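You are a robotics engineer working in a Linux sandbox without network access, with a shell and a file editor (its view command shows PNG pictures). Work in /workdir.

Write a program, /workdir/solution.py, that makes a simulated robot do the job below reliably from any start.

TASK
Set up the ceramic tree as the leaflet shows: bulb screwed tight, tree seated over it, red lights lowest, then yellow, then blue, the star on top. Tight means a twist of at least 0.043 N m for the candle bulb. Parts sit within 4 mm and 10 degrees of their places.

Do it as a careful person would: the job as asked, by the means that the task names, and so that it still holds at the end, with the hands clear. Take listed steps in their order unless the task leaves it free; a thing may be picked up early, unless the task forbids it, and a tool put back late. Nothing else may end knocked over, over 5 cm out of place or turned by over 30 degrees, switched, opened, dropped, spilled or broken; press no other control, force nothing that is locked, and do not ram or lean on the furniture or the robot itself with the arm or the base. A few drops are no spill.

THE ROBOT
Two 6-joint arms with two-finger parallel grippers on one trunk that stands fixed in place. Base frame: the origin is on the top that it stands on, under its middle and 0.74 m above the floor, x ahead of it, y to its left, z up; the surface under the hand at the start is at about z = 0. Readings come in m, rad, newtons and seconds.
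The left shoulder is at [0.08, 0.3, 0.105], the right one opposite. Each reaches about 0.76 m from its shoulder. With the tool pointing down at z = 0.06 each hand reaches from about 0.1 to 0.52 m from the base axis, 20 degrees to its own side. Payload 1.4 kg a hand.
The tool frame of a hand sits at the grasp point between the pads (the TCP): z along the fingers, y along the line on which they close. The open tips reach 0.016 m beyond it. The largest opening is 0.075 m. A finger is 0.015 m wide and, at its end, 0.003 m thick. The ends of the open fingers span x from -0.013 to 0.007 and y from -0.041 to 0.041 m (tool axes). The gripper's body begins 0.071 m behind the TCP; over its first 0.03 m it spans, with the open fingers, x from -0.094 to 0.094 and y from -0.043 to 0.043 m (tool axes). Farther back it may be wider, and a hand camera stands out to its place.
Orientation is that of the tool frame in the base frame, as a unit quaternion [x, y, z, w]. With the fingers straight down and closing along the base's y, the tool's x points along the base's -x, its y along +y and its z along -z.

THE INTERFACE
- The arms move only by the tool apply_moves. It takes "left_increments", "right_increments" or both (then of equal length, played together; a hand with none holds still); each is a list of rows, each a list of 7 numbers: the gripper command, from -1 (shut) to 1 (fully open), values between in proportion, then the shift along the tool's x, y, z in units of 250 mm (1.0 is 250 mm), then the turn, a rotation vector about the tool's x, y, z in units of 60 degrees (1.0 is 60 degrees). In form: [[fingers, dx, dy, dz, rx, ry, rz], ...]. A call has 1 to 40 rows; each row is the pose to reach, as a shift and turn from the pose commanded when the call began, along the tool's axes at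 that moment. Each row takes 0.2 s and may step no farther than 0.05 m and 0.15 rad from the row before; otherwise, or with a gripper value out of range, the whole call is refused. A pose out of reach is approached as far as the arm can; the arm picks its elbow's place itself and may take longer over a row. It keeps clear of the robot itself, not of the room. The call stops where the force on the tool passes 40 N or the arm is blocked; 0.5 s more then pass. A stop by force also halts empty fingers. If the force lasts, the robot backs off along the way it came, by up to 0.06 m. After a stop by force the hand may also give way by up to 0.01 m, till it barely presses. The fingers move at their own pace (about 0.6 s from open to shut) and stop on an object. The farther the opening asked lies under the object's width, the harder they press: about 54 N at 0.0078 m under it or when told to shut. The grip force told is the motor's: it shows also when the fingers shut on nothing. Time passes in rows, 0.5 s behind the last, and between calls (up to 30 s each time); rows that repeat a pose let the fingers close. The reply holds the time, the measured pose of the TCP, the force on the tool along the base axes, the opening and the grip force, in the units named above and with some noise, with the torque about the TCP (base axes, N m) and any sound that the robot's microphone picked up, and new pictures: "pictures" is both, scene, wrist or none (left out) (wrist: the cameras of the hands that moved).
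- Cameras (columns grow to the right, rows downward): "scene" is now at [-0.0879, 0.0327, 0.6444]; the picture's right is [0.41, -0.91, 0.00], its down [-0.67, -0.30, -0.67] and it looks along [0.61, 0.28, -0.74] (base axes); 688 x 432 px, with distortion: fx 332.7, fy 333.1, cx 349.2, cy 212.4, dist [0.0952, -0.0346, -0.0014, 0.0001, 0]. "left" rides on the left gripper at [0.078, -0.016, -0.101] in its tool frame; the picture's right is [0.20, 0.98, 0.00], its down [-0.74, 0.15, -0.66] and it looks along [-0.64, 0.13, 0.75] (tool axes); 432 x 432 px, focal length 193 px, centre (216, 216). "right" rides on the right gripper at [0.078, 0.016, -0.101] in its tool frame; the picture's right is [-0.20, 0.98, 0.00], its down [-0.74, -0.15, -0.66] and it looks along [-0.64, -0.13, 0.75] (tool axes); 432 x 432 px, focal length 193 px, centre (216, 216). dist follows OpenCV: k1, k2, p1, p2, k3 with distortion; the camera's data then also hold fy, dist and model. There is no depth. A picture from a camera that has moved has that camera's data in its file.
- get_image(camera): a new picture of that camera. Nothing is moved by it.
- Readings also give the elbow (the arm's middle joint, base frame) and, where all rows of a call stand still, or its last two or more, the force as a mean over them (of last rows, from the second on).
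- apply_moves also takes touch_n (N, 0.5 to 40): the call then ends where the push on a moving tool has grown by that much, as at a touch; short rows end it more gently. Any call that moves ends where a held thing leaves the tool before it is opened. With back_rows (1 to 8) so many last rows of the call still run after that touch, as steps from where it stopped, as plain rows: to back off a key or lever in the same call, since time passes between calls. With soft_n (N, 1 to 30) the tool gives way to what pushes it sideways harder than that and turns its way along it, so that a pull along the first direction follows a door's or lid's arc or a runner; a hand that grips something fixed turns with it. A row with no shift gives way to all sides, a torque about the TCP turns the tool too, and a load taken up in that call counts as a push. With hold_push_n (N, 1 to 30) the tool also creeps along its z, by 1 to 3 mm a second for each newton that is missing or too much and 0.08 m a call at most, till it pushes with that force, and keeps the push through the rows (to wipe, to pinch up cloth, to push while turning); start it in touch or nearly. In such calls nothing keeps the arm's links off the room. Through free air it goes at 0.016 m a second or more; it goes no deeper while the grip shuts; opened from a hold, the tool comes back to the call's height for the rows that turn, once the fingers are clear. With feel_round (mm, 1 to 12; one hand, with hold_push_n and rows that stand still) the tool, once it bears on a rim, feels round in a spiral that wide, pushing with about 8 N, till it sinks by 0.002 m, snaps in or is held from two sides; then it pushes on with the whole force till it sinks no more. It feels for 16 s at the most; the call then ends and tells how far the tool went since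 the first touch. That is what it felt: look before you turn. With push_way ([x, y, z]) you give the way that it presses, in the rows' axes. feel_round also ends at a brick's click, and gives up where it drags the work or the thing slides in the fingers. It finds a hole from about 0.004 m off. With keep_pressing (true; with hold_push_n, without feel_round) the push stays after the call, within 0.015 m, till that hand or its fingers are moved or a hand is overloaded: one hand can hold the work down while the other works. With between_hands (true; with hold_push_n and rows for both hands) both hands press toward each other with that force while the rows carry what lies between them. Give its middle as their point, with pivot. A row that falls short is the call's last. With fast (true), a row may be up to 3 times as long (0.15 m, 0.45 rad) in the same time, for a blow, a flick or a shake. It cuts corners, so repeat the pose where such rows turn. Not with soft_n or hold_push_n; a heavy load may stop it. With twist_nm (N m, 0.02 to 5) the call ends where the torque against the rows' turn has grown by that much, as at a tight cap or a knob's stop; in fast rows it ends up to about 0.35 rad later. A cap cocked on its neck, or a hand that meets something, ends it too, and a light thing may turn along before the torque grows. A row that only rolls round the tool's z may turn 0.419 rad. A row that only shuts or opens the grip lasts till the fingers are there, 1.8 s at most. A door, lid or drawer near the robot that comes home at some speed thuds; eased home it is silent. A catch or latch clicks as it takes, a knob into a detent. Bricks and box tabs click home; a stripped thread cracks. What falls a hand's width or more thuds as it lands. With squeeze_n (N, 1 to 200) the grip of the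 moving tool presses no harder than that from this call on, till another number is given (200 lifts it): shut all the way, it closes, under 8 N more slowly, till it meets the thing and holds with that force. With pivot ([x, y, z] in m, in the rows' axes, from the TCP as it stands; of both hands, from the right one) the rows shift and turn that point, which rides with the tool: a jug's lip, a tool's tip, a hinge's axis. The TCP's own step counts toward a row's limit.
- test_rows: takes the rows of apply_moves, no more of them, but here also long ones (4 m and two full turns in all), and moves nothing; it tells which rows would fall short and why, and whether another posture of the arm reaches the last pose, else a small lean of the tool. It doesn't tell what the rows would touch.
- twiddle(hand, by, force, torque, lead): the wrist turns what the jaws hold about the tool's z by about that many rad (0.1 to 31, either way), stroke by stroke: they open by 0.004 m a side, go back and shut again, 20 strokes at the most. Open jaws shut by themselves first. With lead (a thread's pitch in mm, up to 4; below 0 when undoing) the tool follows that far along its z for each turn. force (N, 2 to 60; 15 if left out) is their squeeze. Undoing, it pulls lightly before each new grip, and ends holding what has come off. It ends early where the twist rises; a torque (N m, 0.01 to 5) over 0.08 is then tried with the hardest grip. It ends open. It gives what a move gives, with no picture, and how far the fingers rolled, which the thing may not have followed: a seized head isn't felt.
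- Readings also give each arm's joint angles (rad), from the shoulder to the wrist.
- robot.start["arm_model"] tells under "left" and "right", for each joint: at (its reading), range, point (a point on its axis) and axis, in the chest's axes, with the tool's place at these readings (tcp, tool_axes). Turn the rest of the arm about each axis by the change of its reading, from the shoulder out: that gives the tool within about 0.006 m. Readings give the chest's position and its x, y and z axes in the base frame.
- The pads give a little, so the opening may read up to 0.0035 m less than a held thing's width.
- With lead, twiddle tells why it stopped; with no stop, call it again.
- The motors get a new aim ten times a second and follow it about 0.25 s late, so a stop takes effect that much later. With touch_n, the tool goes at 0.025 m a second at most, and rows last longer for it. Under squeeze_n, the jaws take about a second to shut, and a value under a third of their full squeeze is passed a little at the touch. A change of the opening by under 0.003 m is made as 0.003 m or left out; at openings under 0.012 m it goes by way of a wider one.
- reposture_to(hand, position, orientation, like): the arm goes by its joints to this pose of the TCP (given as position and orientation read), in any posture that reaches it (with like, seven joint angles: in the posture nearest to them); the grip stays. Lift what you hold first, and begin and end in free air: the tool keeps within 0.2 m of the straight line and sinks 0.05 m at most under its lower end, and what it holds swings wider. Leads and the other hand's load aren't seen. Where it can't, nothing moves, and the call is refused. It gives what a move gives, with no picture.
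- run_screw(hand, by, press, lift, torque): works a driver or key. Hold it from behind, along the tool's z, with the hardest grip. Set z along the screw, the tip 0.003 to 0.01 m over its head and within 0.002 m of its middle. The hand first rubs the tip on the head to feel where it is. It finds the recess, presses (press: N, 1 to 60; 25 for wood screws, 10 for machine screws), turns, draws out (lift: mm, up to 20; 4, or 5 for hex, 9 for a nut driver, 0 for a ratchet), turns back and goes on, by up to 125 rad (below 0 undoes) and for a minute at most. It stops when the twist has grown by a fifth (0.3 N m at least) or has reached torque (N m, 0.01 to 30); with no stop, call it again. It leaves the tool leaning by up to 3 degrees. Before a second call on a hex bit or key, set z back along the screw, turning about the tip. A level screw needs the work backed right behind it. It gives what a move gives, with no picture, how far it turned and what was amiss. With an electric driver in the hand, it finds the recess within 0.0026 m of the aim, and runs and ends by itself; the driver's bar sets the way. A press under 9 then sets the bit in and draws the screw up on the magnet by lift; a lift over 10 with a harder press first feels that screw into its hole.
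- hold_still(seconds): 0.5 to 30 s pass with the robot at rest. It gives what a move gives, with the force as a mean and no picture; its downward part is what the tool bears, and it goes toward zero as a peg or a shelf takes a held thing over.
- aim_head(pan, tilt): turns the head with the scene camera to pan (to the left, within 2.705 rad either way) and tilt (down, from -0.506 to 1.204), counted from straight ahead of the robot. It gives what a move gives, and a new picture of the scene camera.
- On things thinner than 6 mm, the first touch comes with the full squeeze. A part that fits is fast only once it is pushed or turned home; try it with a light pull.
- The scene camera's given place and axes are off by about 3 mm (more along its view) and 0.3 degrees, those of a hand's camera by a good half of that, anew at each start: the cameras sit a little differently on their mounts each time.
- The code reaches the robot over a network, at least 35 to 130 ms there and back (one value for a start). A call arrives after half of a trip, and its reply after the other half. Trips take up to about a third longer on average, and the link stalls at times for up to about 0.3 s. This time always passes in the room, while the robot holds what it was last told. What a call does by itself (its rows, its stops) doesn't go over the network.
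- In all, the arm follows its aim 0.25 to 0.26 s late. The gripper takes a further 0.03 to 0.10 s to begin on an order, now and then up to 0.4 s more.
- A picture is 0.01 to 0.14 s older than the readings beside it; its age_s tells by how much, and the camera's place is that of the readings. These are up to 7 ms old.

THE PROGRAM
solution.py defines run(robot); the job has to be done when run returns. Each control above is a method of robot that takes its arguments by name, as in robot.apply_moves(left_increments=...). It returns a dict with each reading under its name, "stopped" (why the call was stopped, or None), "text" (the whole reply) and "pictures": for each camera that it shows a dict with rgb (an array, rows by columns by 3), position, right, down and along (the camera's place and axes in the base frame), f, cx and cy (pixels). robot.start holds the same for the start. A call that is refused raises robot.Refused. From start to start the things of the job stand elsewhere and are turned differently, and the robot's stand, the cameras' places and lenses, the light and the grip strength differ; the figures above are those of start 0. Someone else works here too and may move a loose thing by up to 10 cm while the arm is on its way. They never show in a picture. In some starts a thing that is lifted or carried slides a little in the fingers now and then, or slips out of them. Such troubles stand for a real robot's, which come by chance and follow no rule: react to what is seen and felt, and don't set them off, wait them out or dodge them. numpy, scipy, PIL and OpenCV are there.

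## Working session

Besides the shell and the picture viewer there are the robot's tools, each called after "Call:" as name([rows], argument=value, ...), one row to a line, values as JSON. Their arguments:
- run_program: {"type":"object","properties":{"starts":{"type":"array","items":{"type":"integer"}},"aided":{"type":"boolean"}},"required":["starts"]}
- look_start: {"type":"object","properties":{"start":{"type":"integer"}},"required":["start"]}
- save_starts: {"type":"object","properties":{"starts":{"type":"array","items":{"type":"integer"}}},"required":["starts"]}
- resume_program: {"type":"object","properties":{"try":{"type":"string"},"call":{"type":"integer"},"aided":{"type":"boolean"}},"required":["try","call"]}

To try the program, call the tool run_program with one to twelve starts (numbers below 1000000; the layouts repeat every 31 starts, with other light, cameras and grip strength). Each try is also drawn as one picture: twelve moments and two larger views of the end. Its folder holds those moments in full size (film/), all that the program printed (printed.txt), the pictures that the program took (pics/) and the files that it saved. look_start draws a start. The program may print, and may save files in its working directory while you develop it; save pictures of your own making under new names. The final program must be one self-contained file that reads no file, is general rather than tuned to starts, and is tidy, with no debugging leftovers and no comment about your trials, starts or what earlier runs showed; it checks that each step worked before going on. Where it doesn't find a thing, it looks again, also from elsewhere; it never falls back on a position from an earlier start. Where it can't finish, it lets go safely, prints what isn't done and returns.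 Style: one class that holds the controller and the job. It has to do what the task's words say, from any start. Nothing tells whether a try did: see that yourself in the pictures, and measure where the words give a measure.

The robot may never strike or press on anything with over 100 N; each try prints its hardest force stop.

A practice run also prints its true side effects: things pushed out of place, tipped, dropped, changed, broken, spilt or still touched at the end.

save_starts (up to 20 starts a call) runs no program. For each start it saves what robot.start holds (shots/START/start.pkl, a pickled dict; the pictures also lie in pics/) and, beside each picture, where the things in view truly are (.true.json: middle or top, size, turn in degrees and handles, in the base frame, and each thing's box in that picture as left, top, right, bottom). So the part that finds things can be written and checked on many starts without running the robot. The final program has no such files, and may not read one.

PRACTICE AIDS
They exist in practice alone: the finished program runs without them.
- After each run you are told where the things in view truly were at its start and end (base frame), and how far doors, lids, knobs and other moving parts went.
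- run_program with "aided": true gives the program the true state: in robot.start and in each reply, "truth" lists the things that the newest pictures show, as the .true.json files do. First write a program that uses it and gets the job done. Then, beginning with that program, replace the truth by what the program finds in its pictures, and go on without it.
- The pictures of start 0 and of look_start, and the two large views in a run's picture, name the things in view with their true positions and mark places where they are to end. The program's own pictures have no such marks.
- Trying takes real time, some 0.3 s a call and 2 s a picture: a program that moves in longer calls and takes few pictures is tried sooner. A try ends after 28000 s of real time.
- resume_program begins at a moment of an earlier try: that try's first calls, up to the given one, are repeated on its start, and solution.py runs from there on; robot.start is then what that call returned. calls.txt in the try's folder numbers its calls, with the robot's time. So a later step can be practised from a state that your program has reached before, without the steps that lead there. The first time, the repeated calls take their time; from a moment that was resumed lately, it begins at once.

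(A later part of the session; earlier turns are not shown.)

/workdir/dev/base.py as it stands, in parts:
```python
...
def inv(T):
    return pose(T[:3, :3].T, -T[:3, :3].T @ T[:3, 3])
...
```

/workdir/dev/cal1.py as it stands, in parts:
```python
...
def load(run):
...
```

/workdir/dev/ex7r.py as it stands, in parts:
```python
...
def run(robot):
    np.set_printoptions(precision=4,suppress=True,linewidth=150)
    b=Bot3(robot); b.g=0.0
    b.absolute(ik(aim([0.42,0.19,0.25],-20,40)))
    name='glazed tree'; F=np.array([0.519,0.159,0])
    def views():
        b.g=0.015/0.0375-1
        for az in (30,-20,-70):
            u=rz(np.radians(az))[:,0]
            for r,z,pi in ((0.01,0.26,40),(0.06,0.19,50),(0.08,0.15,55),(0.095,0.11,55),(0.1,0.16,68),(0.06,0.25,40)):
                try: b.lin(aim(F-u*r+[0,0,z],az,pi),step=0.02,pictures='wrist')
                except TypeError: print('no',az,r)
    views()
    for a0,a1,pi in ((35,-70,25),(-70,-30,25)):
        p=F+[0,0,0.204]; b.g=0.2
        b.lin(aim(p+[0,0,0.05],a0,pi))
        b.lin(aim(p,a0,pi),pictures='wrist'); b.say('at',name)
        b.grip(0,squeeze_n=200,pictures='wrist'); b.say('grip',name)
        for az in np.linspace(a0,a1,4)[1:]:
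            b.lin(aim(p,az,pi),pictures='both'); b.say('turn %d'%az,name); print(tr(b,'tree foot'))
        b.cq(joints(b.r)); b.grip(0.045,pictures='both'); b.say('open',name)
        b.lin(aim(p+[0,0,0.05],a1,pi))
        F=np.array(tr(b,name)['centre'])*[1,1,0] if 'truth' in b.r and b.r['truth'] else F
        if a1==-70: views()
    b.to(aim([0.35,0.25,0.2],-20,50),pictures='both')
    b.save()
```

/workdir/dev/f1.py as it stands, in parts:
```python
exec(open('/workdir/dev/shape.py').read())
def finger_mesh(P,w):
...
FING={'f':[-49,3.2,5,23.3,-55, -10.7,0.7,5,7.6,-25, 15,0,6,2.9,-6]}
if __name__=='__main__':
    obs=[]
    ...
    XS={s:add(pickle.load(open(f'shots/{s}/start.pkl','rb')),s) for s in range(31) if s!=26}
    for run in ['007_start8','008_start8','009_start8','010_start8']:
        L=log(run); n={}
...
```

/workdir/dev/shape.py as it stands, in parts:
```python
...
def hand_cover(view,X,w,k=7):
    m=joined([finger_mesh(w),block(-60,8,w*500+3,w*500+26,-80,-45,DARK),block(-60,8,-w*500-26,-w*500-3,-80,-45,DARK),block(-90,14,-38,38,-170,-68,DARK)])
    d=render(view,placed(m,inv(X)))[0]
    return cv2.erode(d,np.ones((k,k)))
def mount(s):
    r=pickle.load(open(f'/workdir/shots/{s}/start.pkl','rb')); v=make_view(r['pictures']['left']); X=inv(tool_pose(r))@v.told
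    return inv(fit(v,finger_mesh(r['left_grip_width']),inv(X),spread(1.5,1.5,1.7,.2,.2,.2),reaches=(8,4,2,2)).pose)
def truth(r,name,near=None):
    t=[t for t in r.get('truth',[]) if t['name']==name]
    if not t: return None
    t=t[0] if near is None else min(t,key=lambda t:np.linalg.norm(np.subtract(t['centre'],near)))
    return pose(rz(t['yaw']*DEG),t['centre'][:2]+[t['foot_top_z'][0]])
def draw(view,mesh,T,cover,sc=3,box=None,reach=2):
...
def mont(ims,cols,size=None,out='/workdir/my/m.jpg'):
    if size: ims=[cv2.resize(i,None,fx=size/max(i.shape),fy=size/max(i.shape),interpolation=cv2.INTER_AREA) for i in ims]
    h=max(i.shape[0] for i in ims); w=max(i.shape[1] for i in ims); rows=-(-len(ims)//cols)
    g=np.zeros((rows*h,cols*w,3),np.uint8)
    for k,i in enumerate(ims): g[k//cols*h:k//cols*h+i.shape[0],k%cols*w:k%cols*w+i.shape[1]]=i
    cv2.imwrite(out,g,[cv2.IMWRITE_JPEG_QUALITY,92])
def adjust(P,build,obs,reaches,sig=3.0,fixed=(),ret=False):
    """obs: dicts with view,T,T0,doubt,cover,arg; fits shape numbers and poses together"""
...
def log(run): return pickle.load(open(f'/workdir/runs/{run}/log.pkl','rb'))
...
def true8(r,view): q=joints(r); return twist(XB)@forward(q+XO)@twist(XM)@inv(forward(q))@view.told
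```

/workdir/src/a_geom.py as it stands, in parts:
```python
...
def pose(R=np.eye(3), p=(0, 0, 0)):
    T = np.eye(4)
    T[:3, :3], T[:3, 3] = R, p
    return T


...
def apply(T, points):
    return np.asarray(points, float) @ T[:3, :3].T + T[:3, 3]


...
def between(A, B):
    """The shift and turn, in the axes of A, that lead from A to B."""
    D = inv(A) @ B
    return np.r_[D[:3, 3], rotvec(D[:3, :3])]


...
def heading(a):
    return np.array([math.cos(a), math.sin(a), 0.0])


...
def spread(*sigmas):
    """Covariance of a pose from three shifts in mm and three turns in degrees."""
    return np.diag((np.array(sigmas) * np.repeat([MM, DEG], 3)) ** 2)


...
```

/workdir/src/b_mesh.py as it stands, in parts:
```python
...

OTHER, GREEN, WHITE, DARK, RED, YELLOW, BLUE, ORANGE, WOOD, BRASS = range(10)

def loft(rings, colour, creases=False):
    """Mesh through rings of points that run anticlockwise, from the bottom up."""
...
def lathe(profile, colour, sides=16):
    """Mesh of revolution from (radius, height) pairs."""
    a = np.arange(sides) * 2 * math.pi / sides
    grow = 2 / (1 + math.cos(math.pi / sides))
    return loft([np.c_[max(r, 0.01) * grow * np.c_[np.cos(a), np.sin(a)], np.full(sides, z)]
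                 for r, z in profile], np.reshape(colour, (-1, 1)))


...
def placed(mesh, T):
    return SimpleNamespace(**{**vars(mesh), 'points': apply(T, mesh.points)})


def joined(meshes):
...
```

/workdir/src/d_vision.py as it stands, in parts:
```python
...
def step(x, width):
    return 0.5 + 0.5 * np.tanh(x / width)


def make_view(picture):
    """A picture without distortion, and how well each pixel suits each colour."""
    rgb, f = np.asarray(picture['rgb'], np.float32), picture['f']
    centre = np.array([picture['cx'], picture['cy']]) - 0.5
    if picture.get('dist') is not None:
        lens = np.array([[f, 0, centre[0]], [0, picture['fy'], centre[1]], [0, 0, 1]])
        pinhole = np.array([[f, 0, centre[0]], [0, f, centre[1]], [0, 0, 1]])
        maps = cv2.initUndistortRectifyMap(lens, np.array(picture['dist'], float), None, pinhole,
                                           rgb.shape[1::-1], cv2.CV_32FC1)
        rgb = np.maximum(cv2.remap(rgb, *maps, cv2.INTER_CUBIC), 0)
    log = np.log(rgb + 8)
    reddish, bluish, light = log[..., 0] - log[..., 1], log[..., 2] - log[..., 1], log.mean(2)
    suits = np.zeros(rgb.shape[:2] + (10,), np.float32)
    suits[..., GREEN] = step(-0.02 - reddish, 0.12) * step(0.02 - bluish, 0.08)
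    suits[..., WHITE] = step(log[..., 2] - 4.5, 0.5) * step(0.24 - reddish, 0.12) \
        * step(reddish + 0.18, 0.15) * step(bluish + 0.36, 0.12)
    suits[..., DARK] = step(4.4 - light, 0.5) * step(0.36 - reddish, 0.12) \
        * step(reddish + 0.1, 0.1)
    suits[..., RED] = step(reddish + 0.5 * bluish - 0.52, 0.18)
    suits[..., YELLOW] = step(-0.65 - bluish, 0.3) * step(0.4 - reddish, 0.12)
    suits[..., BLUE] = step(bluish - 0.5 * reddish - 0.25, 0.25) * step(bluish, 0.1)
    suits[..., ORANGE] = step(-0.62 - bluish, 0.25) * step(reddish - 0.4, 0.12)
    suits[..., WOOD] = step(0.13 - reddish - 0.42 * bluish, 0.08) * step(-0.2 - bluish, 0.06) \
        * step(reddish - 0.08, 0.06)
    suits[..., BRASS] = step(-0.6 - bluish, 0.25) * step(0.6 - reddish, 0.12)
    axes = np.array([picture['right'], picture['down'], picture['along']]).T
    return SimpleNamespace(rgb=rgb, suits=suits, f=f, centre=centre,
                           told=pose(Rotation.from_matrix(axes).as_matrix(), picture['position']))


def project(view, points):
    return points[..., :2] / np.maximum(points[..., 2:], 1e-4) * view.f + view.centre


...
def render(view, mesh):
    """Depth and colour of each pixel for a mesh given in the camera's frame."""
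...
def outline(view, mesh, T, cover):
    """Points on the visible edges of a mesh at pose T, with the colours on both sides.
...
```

View /workdir/my/m.jpg

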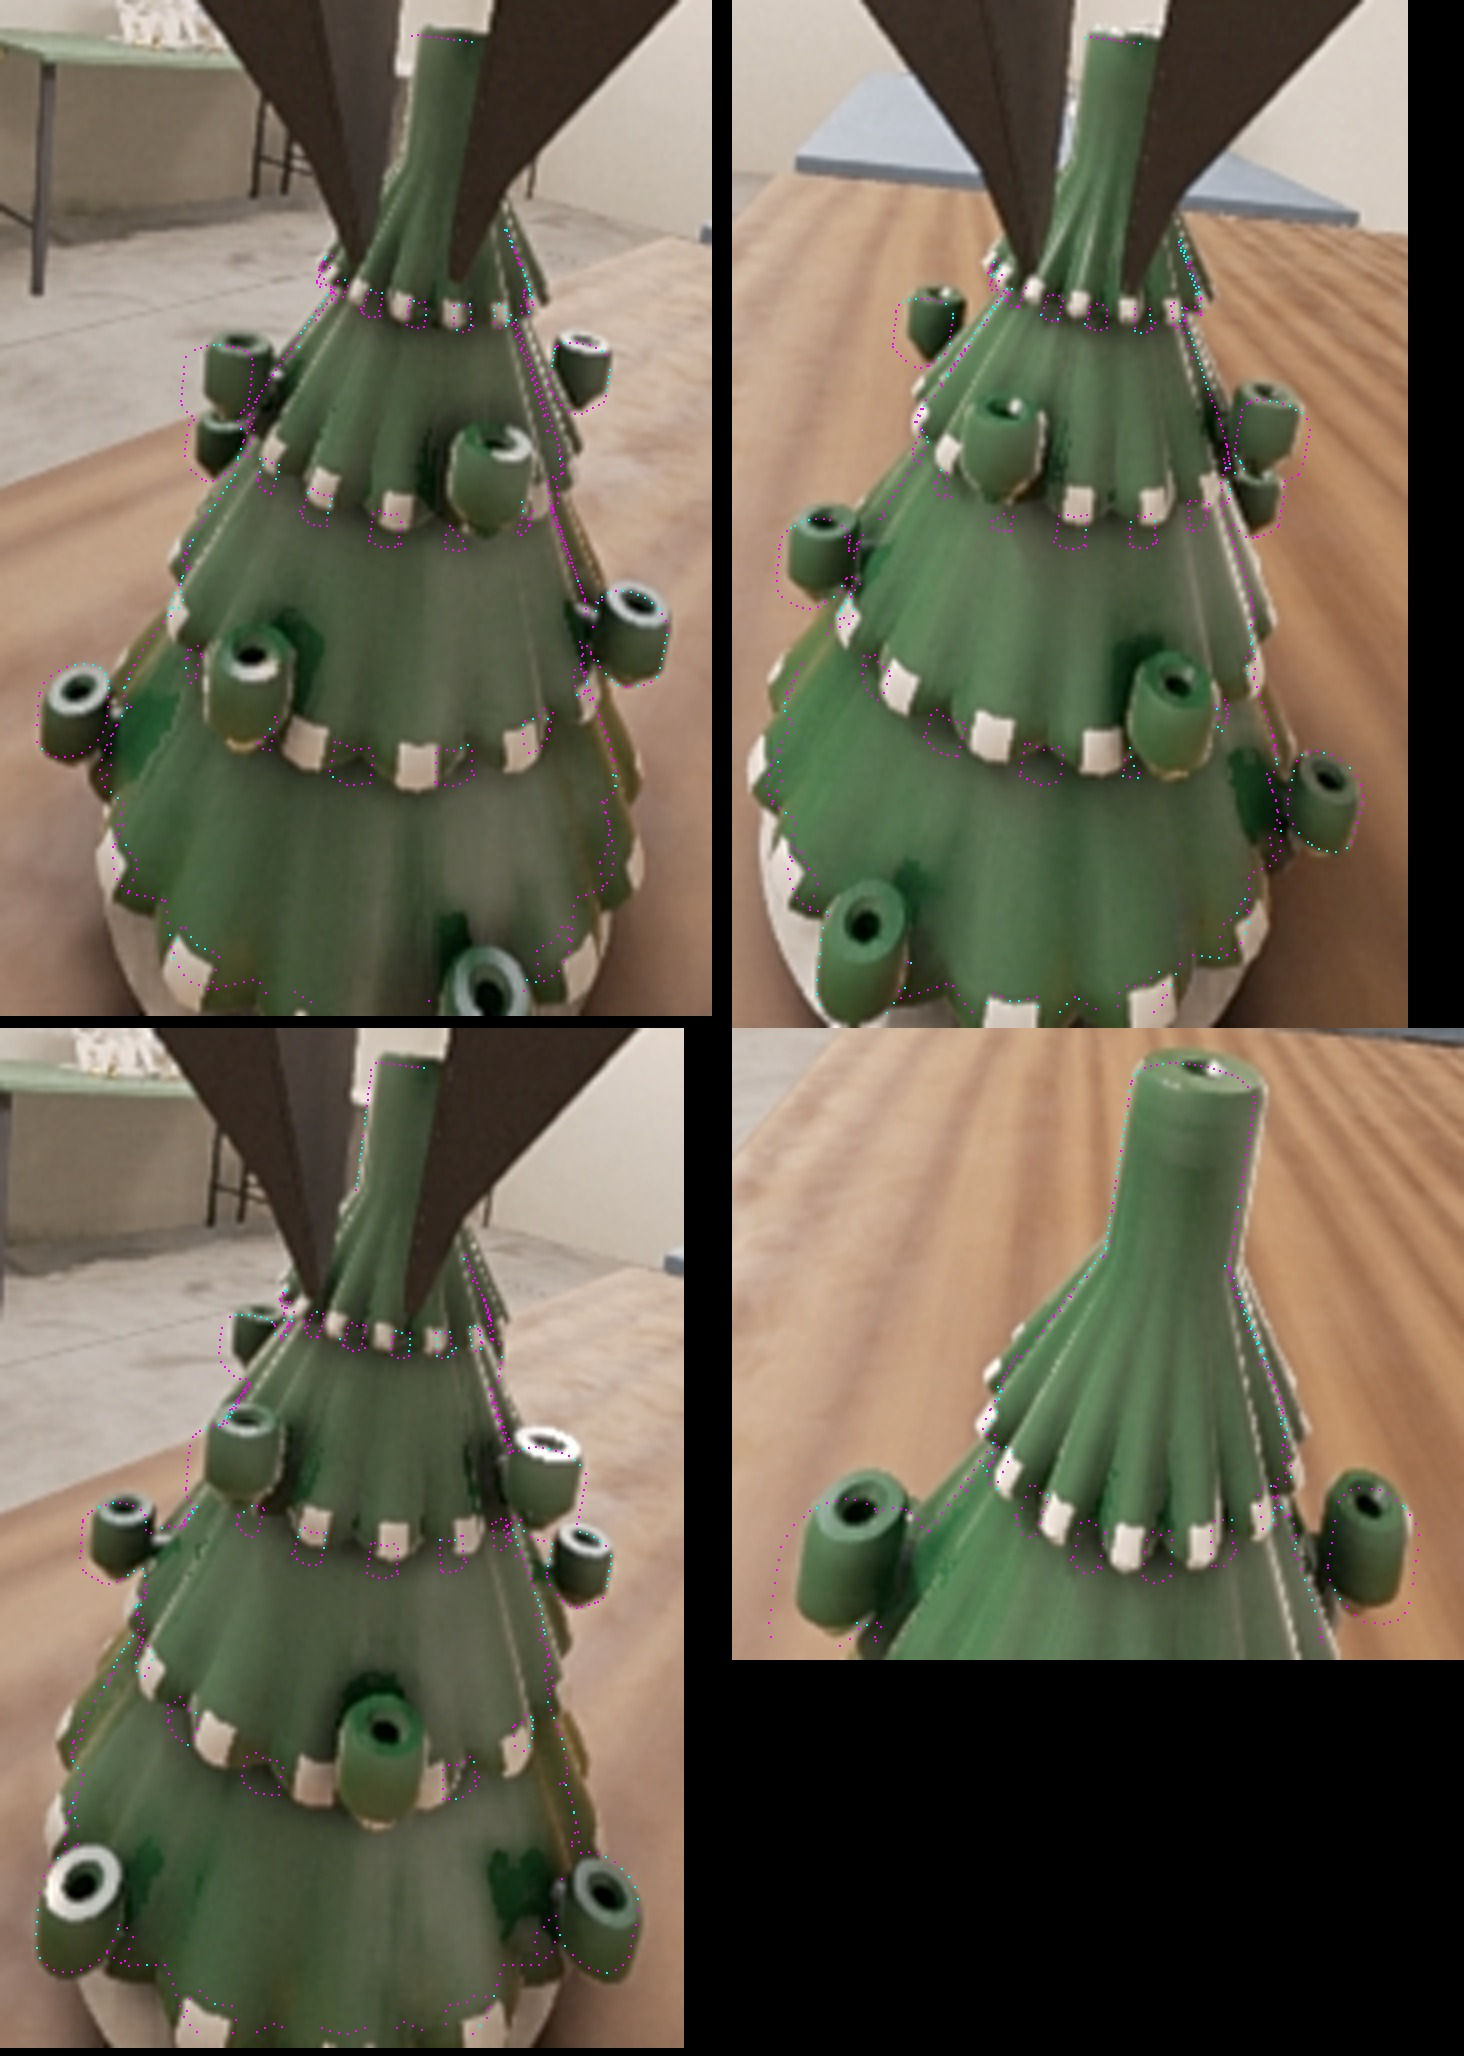

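```bash
cd /workdir; cat > dev/f2.py <<'E'
exec(open('/workdir/dev/shape.py').read())
def tree_mesh(P):
    ms=[]
    for k in range(4):
        R,z,Rt,ph,amp,w,h,lift=P['tier%d'%k]
        fr=np.array([-0.5,-w/200,0,w/200]); a=((np.arange(16)[:,None]+fr)*22.5+ph).ravel()*DEG
        dip=np.tile(1-np.cos(fr*np.pi),16)
        H=46 if k<3 else P['neck'][1]-z
        ring=lambda r,zz,amp=amp:np.c_[(r-amp*dip)[:,None]*np.c_[np.cos(a),np.sin(a)],zz+0*a]
        col=np.full((3,64),GREEN); col[1]=np.tile([GREEN,WHITE,WHITE,GREEN],16)
        ms.append(loft([ring(R*0.5,z+5),ring(R,z+lift*dip),ring(R-P['in'][k],z+h+lift*dip),ring(Rt,z+H,P['ampt'][k])],col))
    r,z,top,r2=P['neck']; ro,ri,d=P['hole']
    ms.append(lathe([(r,z-2),(r2,top-0.7),(r2-0.7,top),(ro,top),(ri,top-d),(ri,top-10),(0,top-10)],[GREEN]*4+[DARK]*2,24))
    r,h,rb,hb=P['cup']; cup=lathe([(0,-hb),(rb,-hb),(r,-h),(r,-0.7),(r-0.7,0),(ro,0),(ri,-d),(ri,-10),(0,-10)],[GREEN]*6+[DARK]*2)
    for k in range(3):
        R,z,ph=P['cup%d'%k]
        for j in range(4): ms.append(placed(cup,pose(p=(heading((ph+90*j)*DEG)*R+UP*z)*MM)))
    return joined(ms)
TREE={'tier0':[70,0,47,0,5,38,6,3],'tier1':[56,43,33.5,11.25,4,38,6,3],'tier2':[42,87,20,0,4,38,6,3],'tier3':[28,128,11,11.25,4,38,5,3],'in':[2,2,2,2],'ampt':[1,1,1,0],'neck':[11,156,187,10],'cup':[7.5,11,3,16],'hole':[4.3,2.6,2],'cup0':[75,24,45],'cup1':[60,68,0],'cup2':[45,112,45]}
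if __name__=='__main__':
    X=mount(8); obs=[]
    for run,ii in [('010_start8',list(range(2,20))+list(range(29,47))),('009_start8',range(3,10))]:
        L=log(run)
        for i in ii:
            r=L[i][2]; v=make_view(r['pictures']['left']); W=truth(r,'glazed tree')
            if W is None: continue
            T=inv(true8(r,v))@W
            obs.append(dict(view=v,T=T,T0=T,doubt=spread(1,1,1,.5,.5,.5),cover=hand_cover(v,X,r['left_grip_width']),i=i))
    obs=obs[:-7]
    P=adjust(TREE,tree_mesh,obs,[7,7,6,6,5,4,4,3,3,2,2,2,2],sig=0.5,fixed=[('neck',2),('ampt',3)])
    print(P); pickle.dump(P,open('my/tree.pkl','wb'))
    D=np.array([between(o['T0'],o['T']) for o in obs])*np.repeat([1000,57.3],3)
    print(D.mean(0),D.std(0)); print(np.array([o['share'] for o in obs]))
    mont([draw(o['view'],tree_mesh(P),o['T'],o['cover'],sc=3)[::-1,::-1] for o in obs if o['i'] in (3,9,30,35,17,44)],3)
E
time python dev/f2.py
```

```text
share 0.725 min 0.63 med miss 0.292
{'tier0': [72.97, 3.03, 40.69, -0.17, 6.26, 34.17, 6.55, -1.0], 'tier1': [57.82, 47.33, 24.62, 11.1, 3.74, 34.98, 6.53, 3.5], 'tier2': [43.01, 90.25, 9.07, -0.09, 4.17, 35.34, 5.65, 5.48], 'tier3': [29.58, 128.74, 11.23, 11.04, 7.3, 36.05, 3.64, 10.64], 'in': [3.31, 2.95, 2.87, 2.53], 'ampt': [-1.44, 0.72, 0.19, 0.0], 'neck': [11.44, 156.0, 187.0, 11.39], 'cup': [7.63, 10.36, 2.23, 16.85], 'hole': [1.07, 1.75, -0.76], 'cup0': [74.99, 22.36, 44.87], 'cup1': [59.86, 67.17, -0.18], 'cup2': [44.89, 110.36, 44.75]}
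[-0.35  0.17  0.53 -0.48 -0.11  0.  ] [0.53 0.9  0.44 0.11 0.27 0.19]
[0.69 0.7  0.71 0.63 0.72 0.68 0.71 0.74 0.75 0.7  0.75 0.73 0.73 0.72 0.73 0.76 0.74 0.77 0.68 0.7  0.71 0.67 0.74 0.71 0.7  0.76 0.76 0.72 0.78 0.74 0.71 0.74 0.77
 0.75 0.77 0.74]
real	0m5.853s
user	0m10.070s
sys	0m0.491s
```

View /workdir/my/m.jpg

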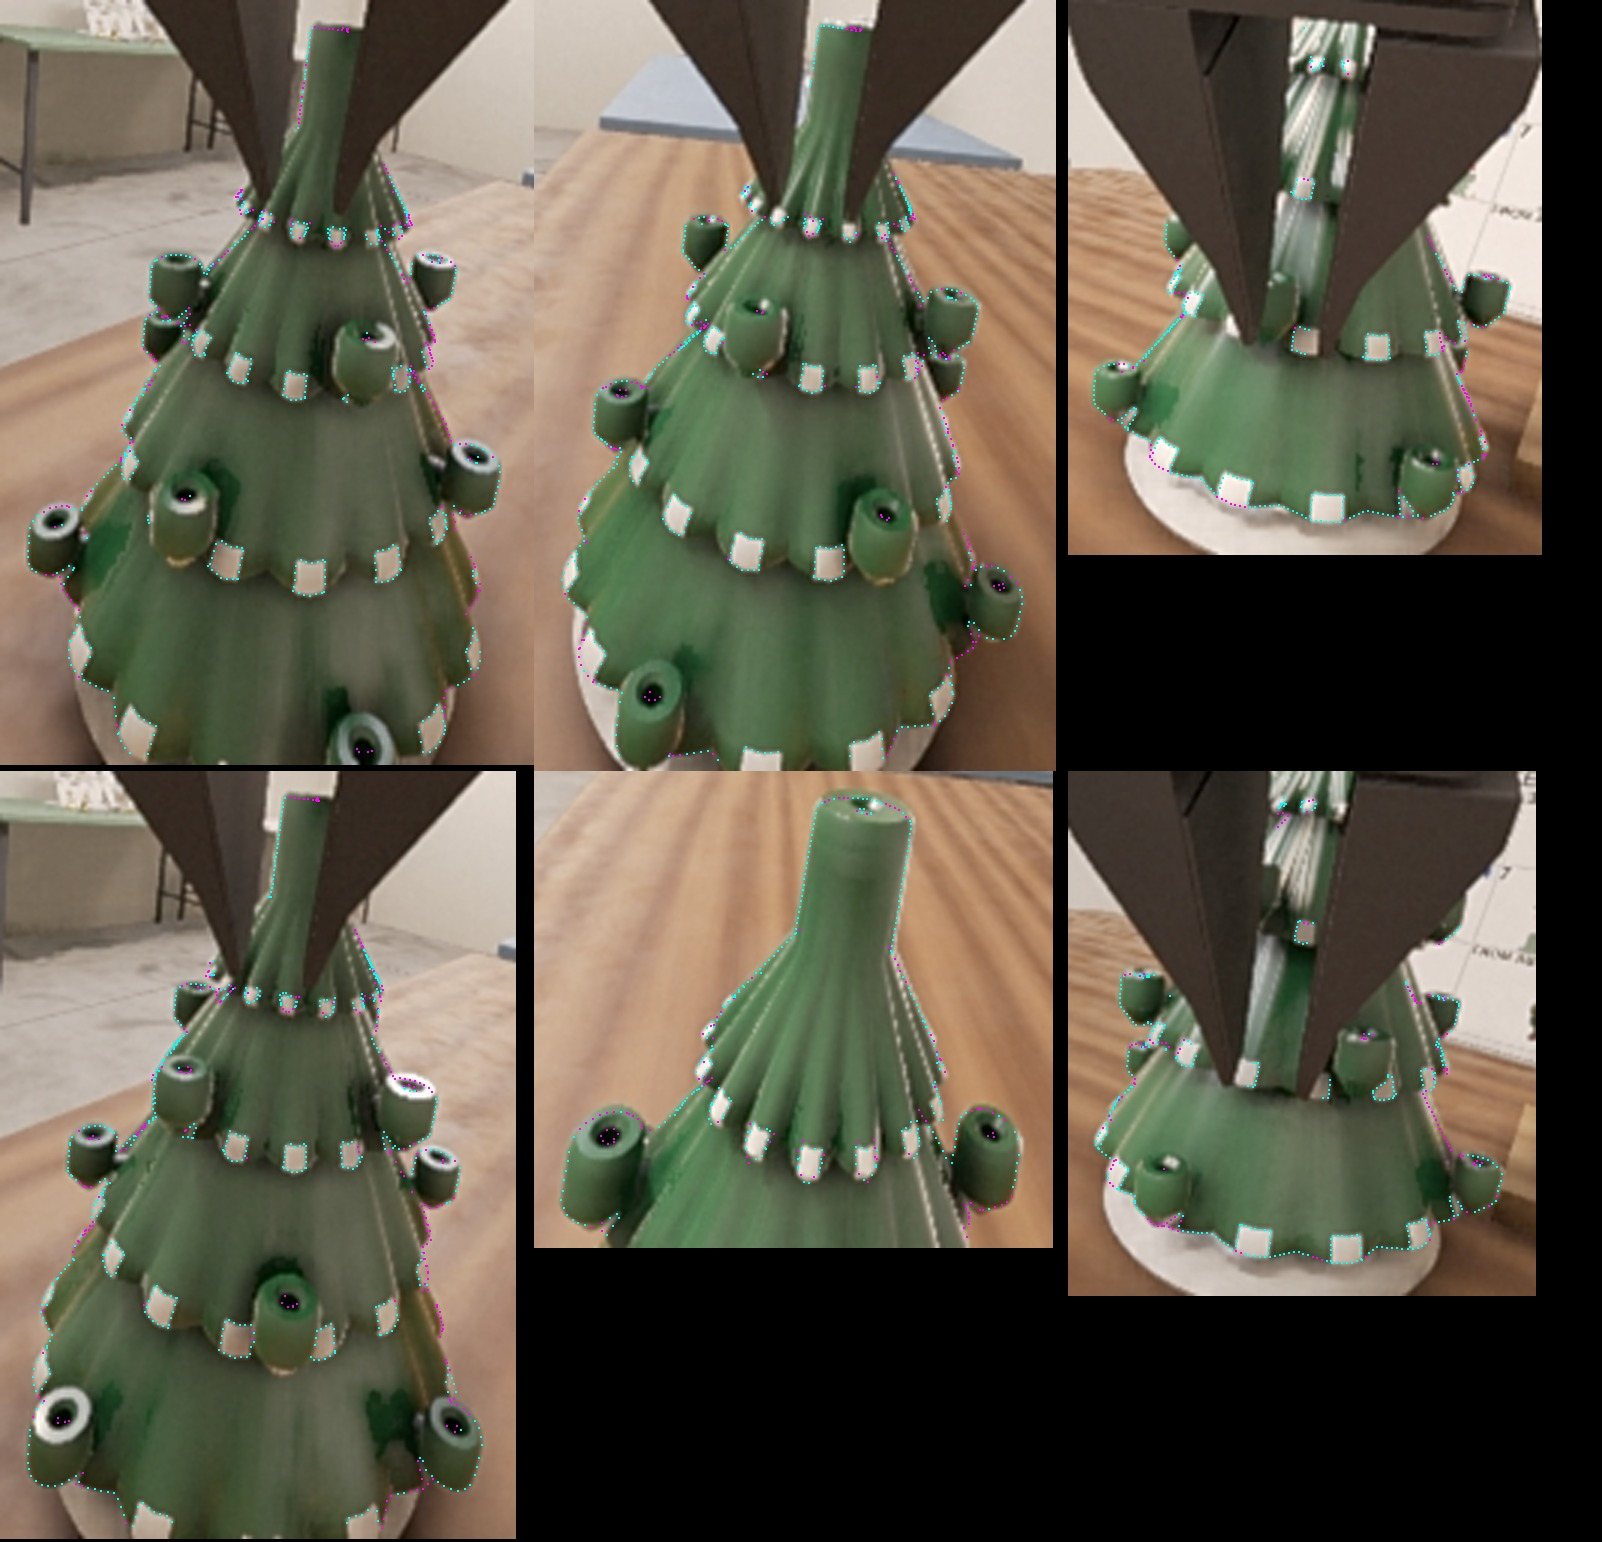

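```bash
cd /workdir; python - <<'E'
s=open('src/b_mesh.py').read().replace("WOOD, BRASS = range(10)","WOOD, BRASS, HOLE = range(11)"); open('src/b_mesh.py','w').write(s)
s=open('src/d_vision.py').read().replace("(10,), np.float32","(11,), np.float32").replace("    axes = np.array([picture","    suits[..., HOLE] = step(3.5 - log[..., 1], 0.6)\n    axes = np.array([picture"); open('src/d_vision.py','w').write(s)
s=open('dev/f2.py').read().replace("[DARK]*2","[HOLE]*2")
s=s.replace("    obs=obs[:-7]\n","""    obs=[o for o in obs][:36]
    V=pickle.load(open('my/V.pkl','rb')); X11=mount(11)
    for o in V:
        r=o['r']; v=make_view(r['pictures']['left']); W=truth({'truth':list(o['truth'].values())},'glazed tree'); T=inv(o['C'])@W
        c=hand_cover(v,X11 if '11' in o['run'] else X,r['left_grip_width'])
        if len(outline(v,tree_mesh(TREE),T,c).uv)>250: obs.append(dict(view=v,T=T,T0=T,doubt=spread(1,1,1,.5,.5,.5),cover=c,i=o['i']+(200 if '11' in o['run'] else 100)))
    print([o['i'] for o in obs])
""").replace("(3,9,30,35,17,44)]","(3,30,35)]+[draw(o['view'],tree_mesh(P),o['T'],o['cover'],sc=3)[::-1,::-1] for o in obs[36:][::5]]").replace("obs[36:][::5]],3)","obs[36:][::5]],4,420)")
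s=s.replace("[7,7,6,6,5,4,4,3,3,2,2,2,2]","[7,7,6,6,5,4,4,3,3,2,2,2,2,2,2,2,2]").replace("[('neck',2),('ampt',3)]","[('ampt',3),('hole',0)]")
open('dev/f2.py','w').write(s)
E
time python dev/f2.py
```

```text
[2, 3, 4, 5, 6, 7, 8, 9, 10, 11, 12, 13, 14, 15, 16, 17, 18, 19, 29, 30, 31, 32, 33, 34, 35, 36, 37, 38, 39, 40, 41, 42, 43, 44, 45, 46, 103, 105, 120, 121, 122, 123, 125, 127, 128, 129, 130, 131, 136, 137, 138, 139, 140, 141, 142, 143, 145, 149, 204, 208, 210, 211, 212, 225, 234, 235, 236, 237, 238, 239, 242, 244, 246, 248, 249, 250, 251]
share 0.729 min 0.61 med miss 0.299
{'tier0': [72.93, 3.67, 36.7, 0.03, 6.26, 34.39, 6.54, -1.07], 'tier1': [57.76, 47.76, 25.9, 11.3, 3.61, 35.11, 6.61, 3.68], 'tier2': [43.03, 90.63, 11.07, 0.1, 4.3, 35.57, 5.79, 5.73], 'tier3': [29.75, 128.91, 11.5, 11.26, 8.46, 37.06, 3.87, 12.49], 'in': [3.26, 2.9, 2.83, 2.7], 'ampt': [-2.19, 0.69, 0.3, 0.0], 'neck': [11.44, 156.09, 188.32, 11.37], 'cup': [7.58, 9.92, 2.14, 16.71], 'hole': [4.3, 2.36, -0.9], 'cup0': [74.97, 22.48, 45.04], 'cup1': [59.97, 67.44, 0.03], 'cup2': [44.94, 110.44, 44.95]}
[-0.44 -0.17  0.   -0.37  0.05  0.  ] [0.84 1.28 1.81 0.24 0.3  0.32]
[0.65 0.69 0.73 0.64 0.72 0.69 0.68 0.77 0.76 0.71 0.77 0.73 0.72 0.72 0.75 0.75 0.76 0.76 0.64 0.7  0.7  0.68 0.74 0.71 0.71 0.77 0.78 0.72 0.8  0.75 0.71 0.77 0.78
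 0.73 0.78 0.75 0.72 0.74 0.76 0.71 0.74 0.75 0.61 0.7  0.75 0.77 0.78 0.74 0.77 0.76 0.77 0.77 0.78 0.71 0.76 0.74 0.73 0.75 0.71 0.7  0.62 0.64 0.63 0.74 0.76 0.8
 0.78 0.74 0.7  0.68 0.67 0.77 0.71 0.71 0.77 0.78 0.7 ]
real	0m13.121s
user	0m22.555s
sys	0m0.751s
```

View /workdir/my/m.jpg

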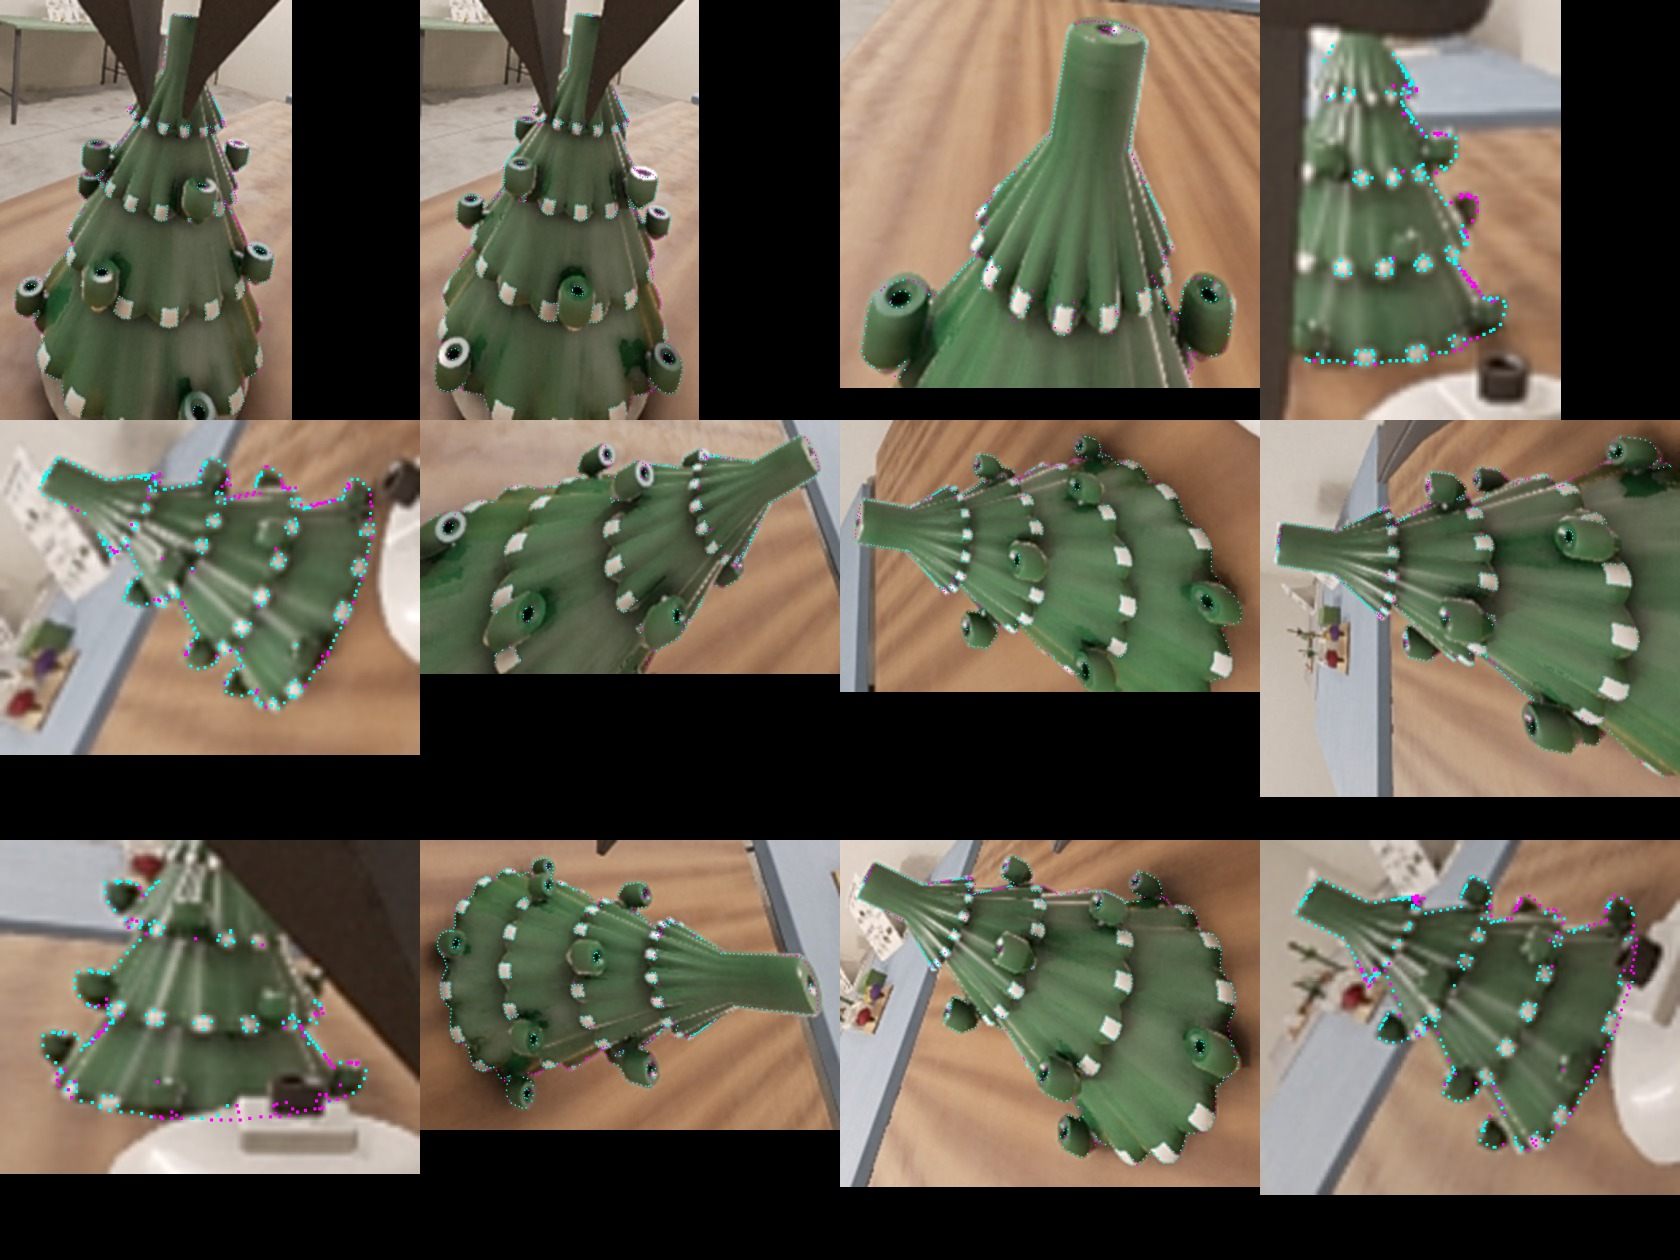

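```bash
cd /workdir; cat >> dev/f2.py <<'E'
    ims=[]
    for o in obs:
        for k in range(3):
            for j in range(4):
                R,z,ph=P['cup%d'%k]; p=apply(o['T'],(heading((ph+90*j)*DEG)*R+UP*(z-5))*MM); uv=project(o['view'],p).astype(int)
                if p[2]<0.135 and (uv>24).all() and (uv<408).all() and o['cover'][uv[1],uv[0]]>1 and render(o['view'],placed(tree_mesh(P),o['T']))[0][uv[1],uv[0]]>p[2]-0.012:
                    ims.append((p[2],draw(o['view'],tree_mesh(P),o['T'],o['cover'],sc=7,box=(*(uv-22),*(uv+22)))[::-1,::-1]))
    ims.sort(key=lambda t:t[0]); mont([i for _,i in ims[::max(1,len(ims)//20)][:20]],5)
E
time python dev/f2.py >/dev/null
```

```text
real	0m12.930s
user	0m22.370s
sys	0m0.671s
```

View /workdir/my/m.jpg

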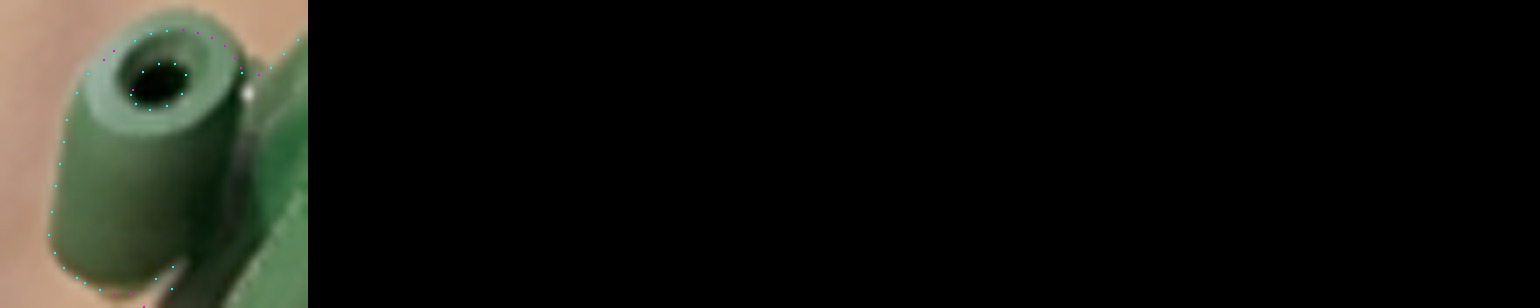

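```bash
cd /workdir; python - <<'E'
s=open('dev/f2.py').read()
s=s.replace("r,h,rb,hb=P['cup']; cup=lathe([(0,-hb),(rb,-hb),(r,-h),(r,-0.7),(r-0.7,0)","r,h,rb,hb,bz,br=P['cup']; cup=lathe([(0,-hb),(rb,-hb),(r,-h),(r,-bz),(r-br,0)")
i=s.index("TREE={"); j=s.index("\n",i)
s=s[:i]+"TREE={'tier0': [72.93, 3.67, 36.7, 0, 6.26, 34.39, 6.54, -1.07], 'tier1': [57.76, 47.76, 25.9, 11.25, 3.61, 35.11, 6.61, 3.68], 'tier2': [43.03, 90.63, 11.07, 0, 4.3, 35.57, 5.79, 5.73], 'tier3': [29.75, 128.91, 11.5, 11.25, 6, 35, 4.5, 9], 'in': [3.26, 2.9, 2.83, 2.7], 'ampt': [0,0,0,0], 'neck': [11.44, 156.09, 188.32, 11.37], 'cup': [7.58, 12.5, 2.14, 19.2,1.5,1], 'hole': [4.3, 2.5, 2], 'cup0': [75, 25, 45], 'cup1': [60, 70, 0], 'cup2': [45, 113, 45]}"+s[j:]
s=s.replace("[7,7,6,6,5,4,4,3,3,2,2,2,2,2,2,2,2],sig=0.5,fixed=[('ampt',3),('hole',0)]","[3,2,2,2,2,2,2,2,2,2,2],sig=0.5,fixed=['ampt',('hole',0)]+[(f'tier{k}',3) for k in range(4)]+[(f'cup{k}',2) for k in range(3)]").replace("    P=adjust(TREE","    adjust(TREE,tree_mesh,obs,[6,4,3],fixed=list(TREE))\n    P=adjust(TREE").replace("p[2]<0.135","p[2]<0.17").replace("p[2]-0.012","p[2]-0.02")
open('dev/f2.py','w').write(s)
E
time python dev/f2.py
```

```text
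[2, 3, 4, 5, 6, 7, 8, 9, 10, 11, 12, 13, 14, 15, 16, 17, 18, 19, 29, 30, 31, 32, 33, 34, 35, 36, 37, 38, 39, 40, 41, 42, 43, 44, 45, 46, 120, 121, 122, 123, 125, 127, 128, 129, 130, 131, 136, 137, 138, 139, 140, 141, 142, 143, 145, 149, 204, 210, 225, 234, 235, 236, 237, 238, 239, 242, 244, 246, 248, 249, 250, 251]
share 0.697 min 0.47 med miss 0.363
share 0.742 min 0.57 med miss 0.288
{'tier0': [72.91, 3.86, 35.74, 0.0, 6.27, 34.39, 6.57, -1.09], 'tier1': [57.75, 47.98, 26.67, 11.25, 3.44, 35.13, 6.64, 3.0], 'tier2': [43.13, 90.84, 10.96, 0.0, 4.71, 35.54, 5.75, 5.97], 'tier3': [29.81, 128.95, 11.54, 11.25, 8.89, 37.31, 3.93, 13.25], 'in': [3.23, 2.86, 2.9, 2.72], 'ampt': [0.0, 0.0, 0.0, 0.0], 'neck': [11.46, 156.1, 188.88, 11.37], 'cup': [7.55, 12.35, 2.17, 18.95, 2.11, 3.65], 'hole': [4.3, 2.4, 1.51], 'cup0': [74.97, 25.08, 45.0], 'cup1': [59.92, 69.9, 0.0], 'cup2': [44.94, 112.89, 45.0]}
[-0.45 -0.09  0.   -0.36  0.01 -0.02] [0.85 1.32 1.68 0.26 0.27 0.32]
[0.68 0.73 0.72 0.68 0.74 0.72 0.71 0.78 0.77 0.74 0.77 0.77 0.73 0.77 0.77 0.76 0.76 0.75 0.66 0.71 0.72 0.65 0.76 0.71 0.72 0.78 0.8  0.72 0.8  0.79 0.71 0.8  0.79
 0.75 0.82 0.78 0.73 0.69 0.71 0.7  0.57 0.66 0.72 0.78 0.8  0.77 0.79 0.76 0.77 0.78 0.8  0.74 0.75 0.77 0.76 0.74 0.69 0.62 0.73 0.79 0.79 0.79 0.77 0.71 0.68 0.72
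 0.77 0.74 0.72 0.78 0.79 0.69]
real	0m10.589s
user	0m15.746s
sys	0m0.588s
```

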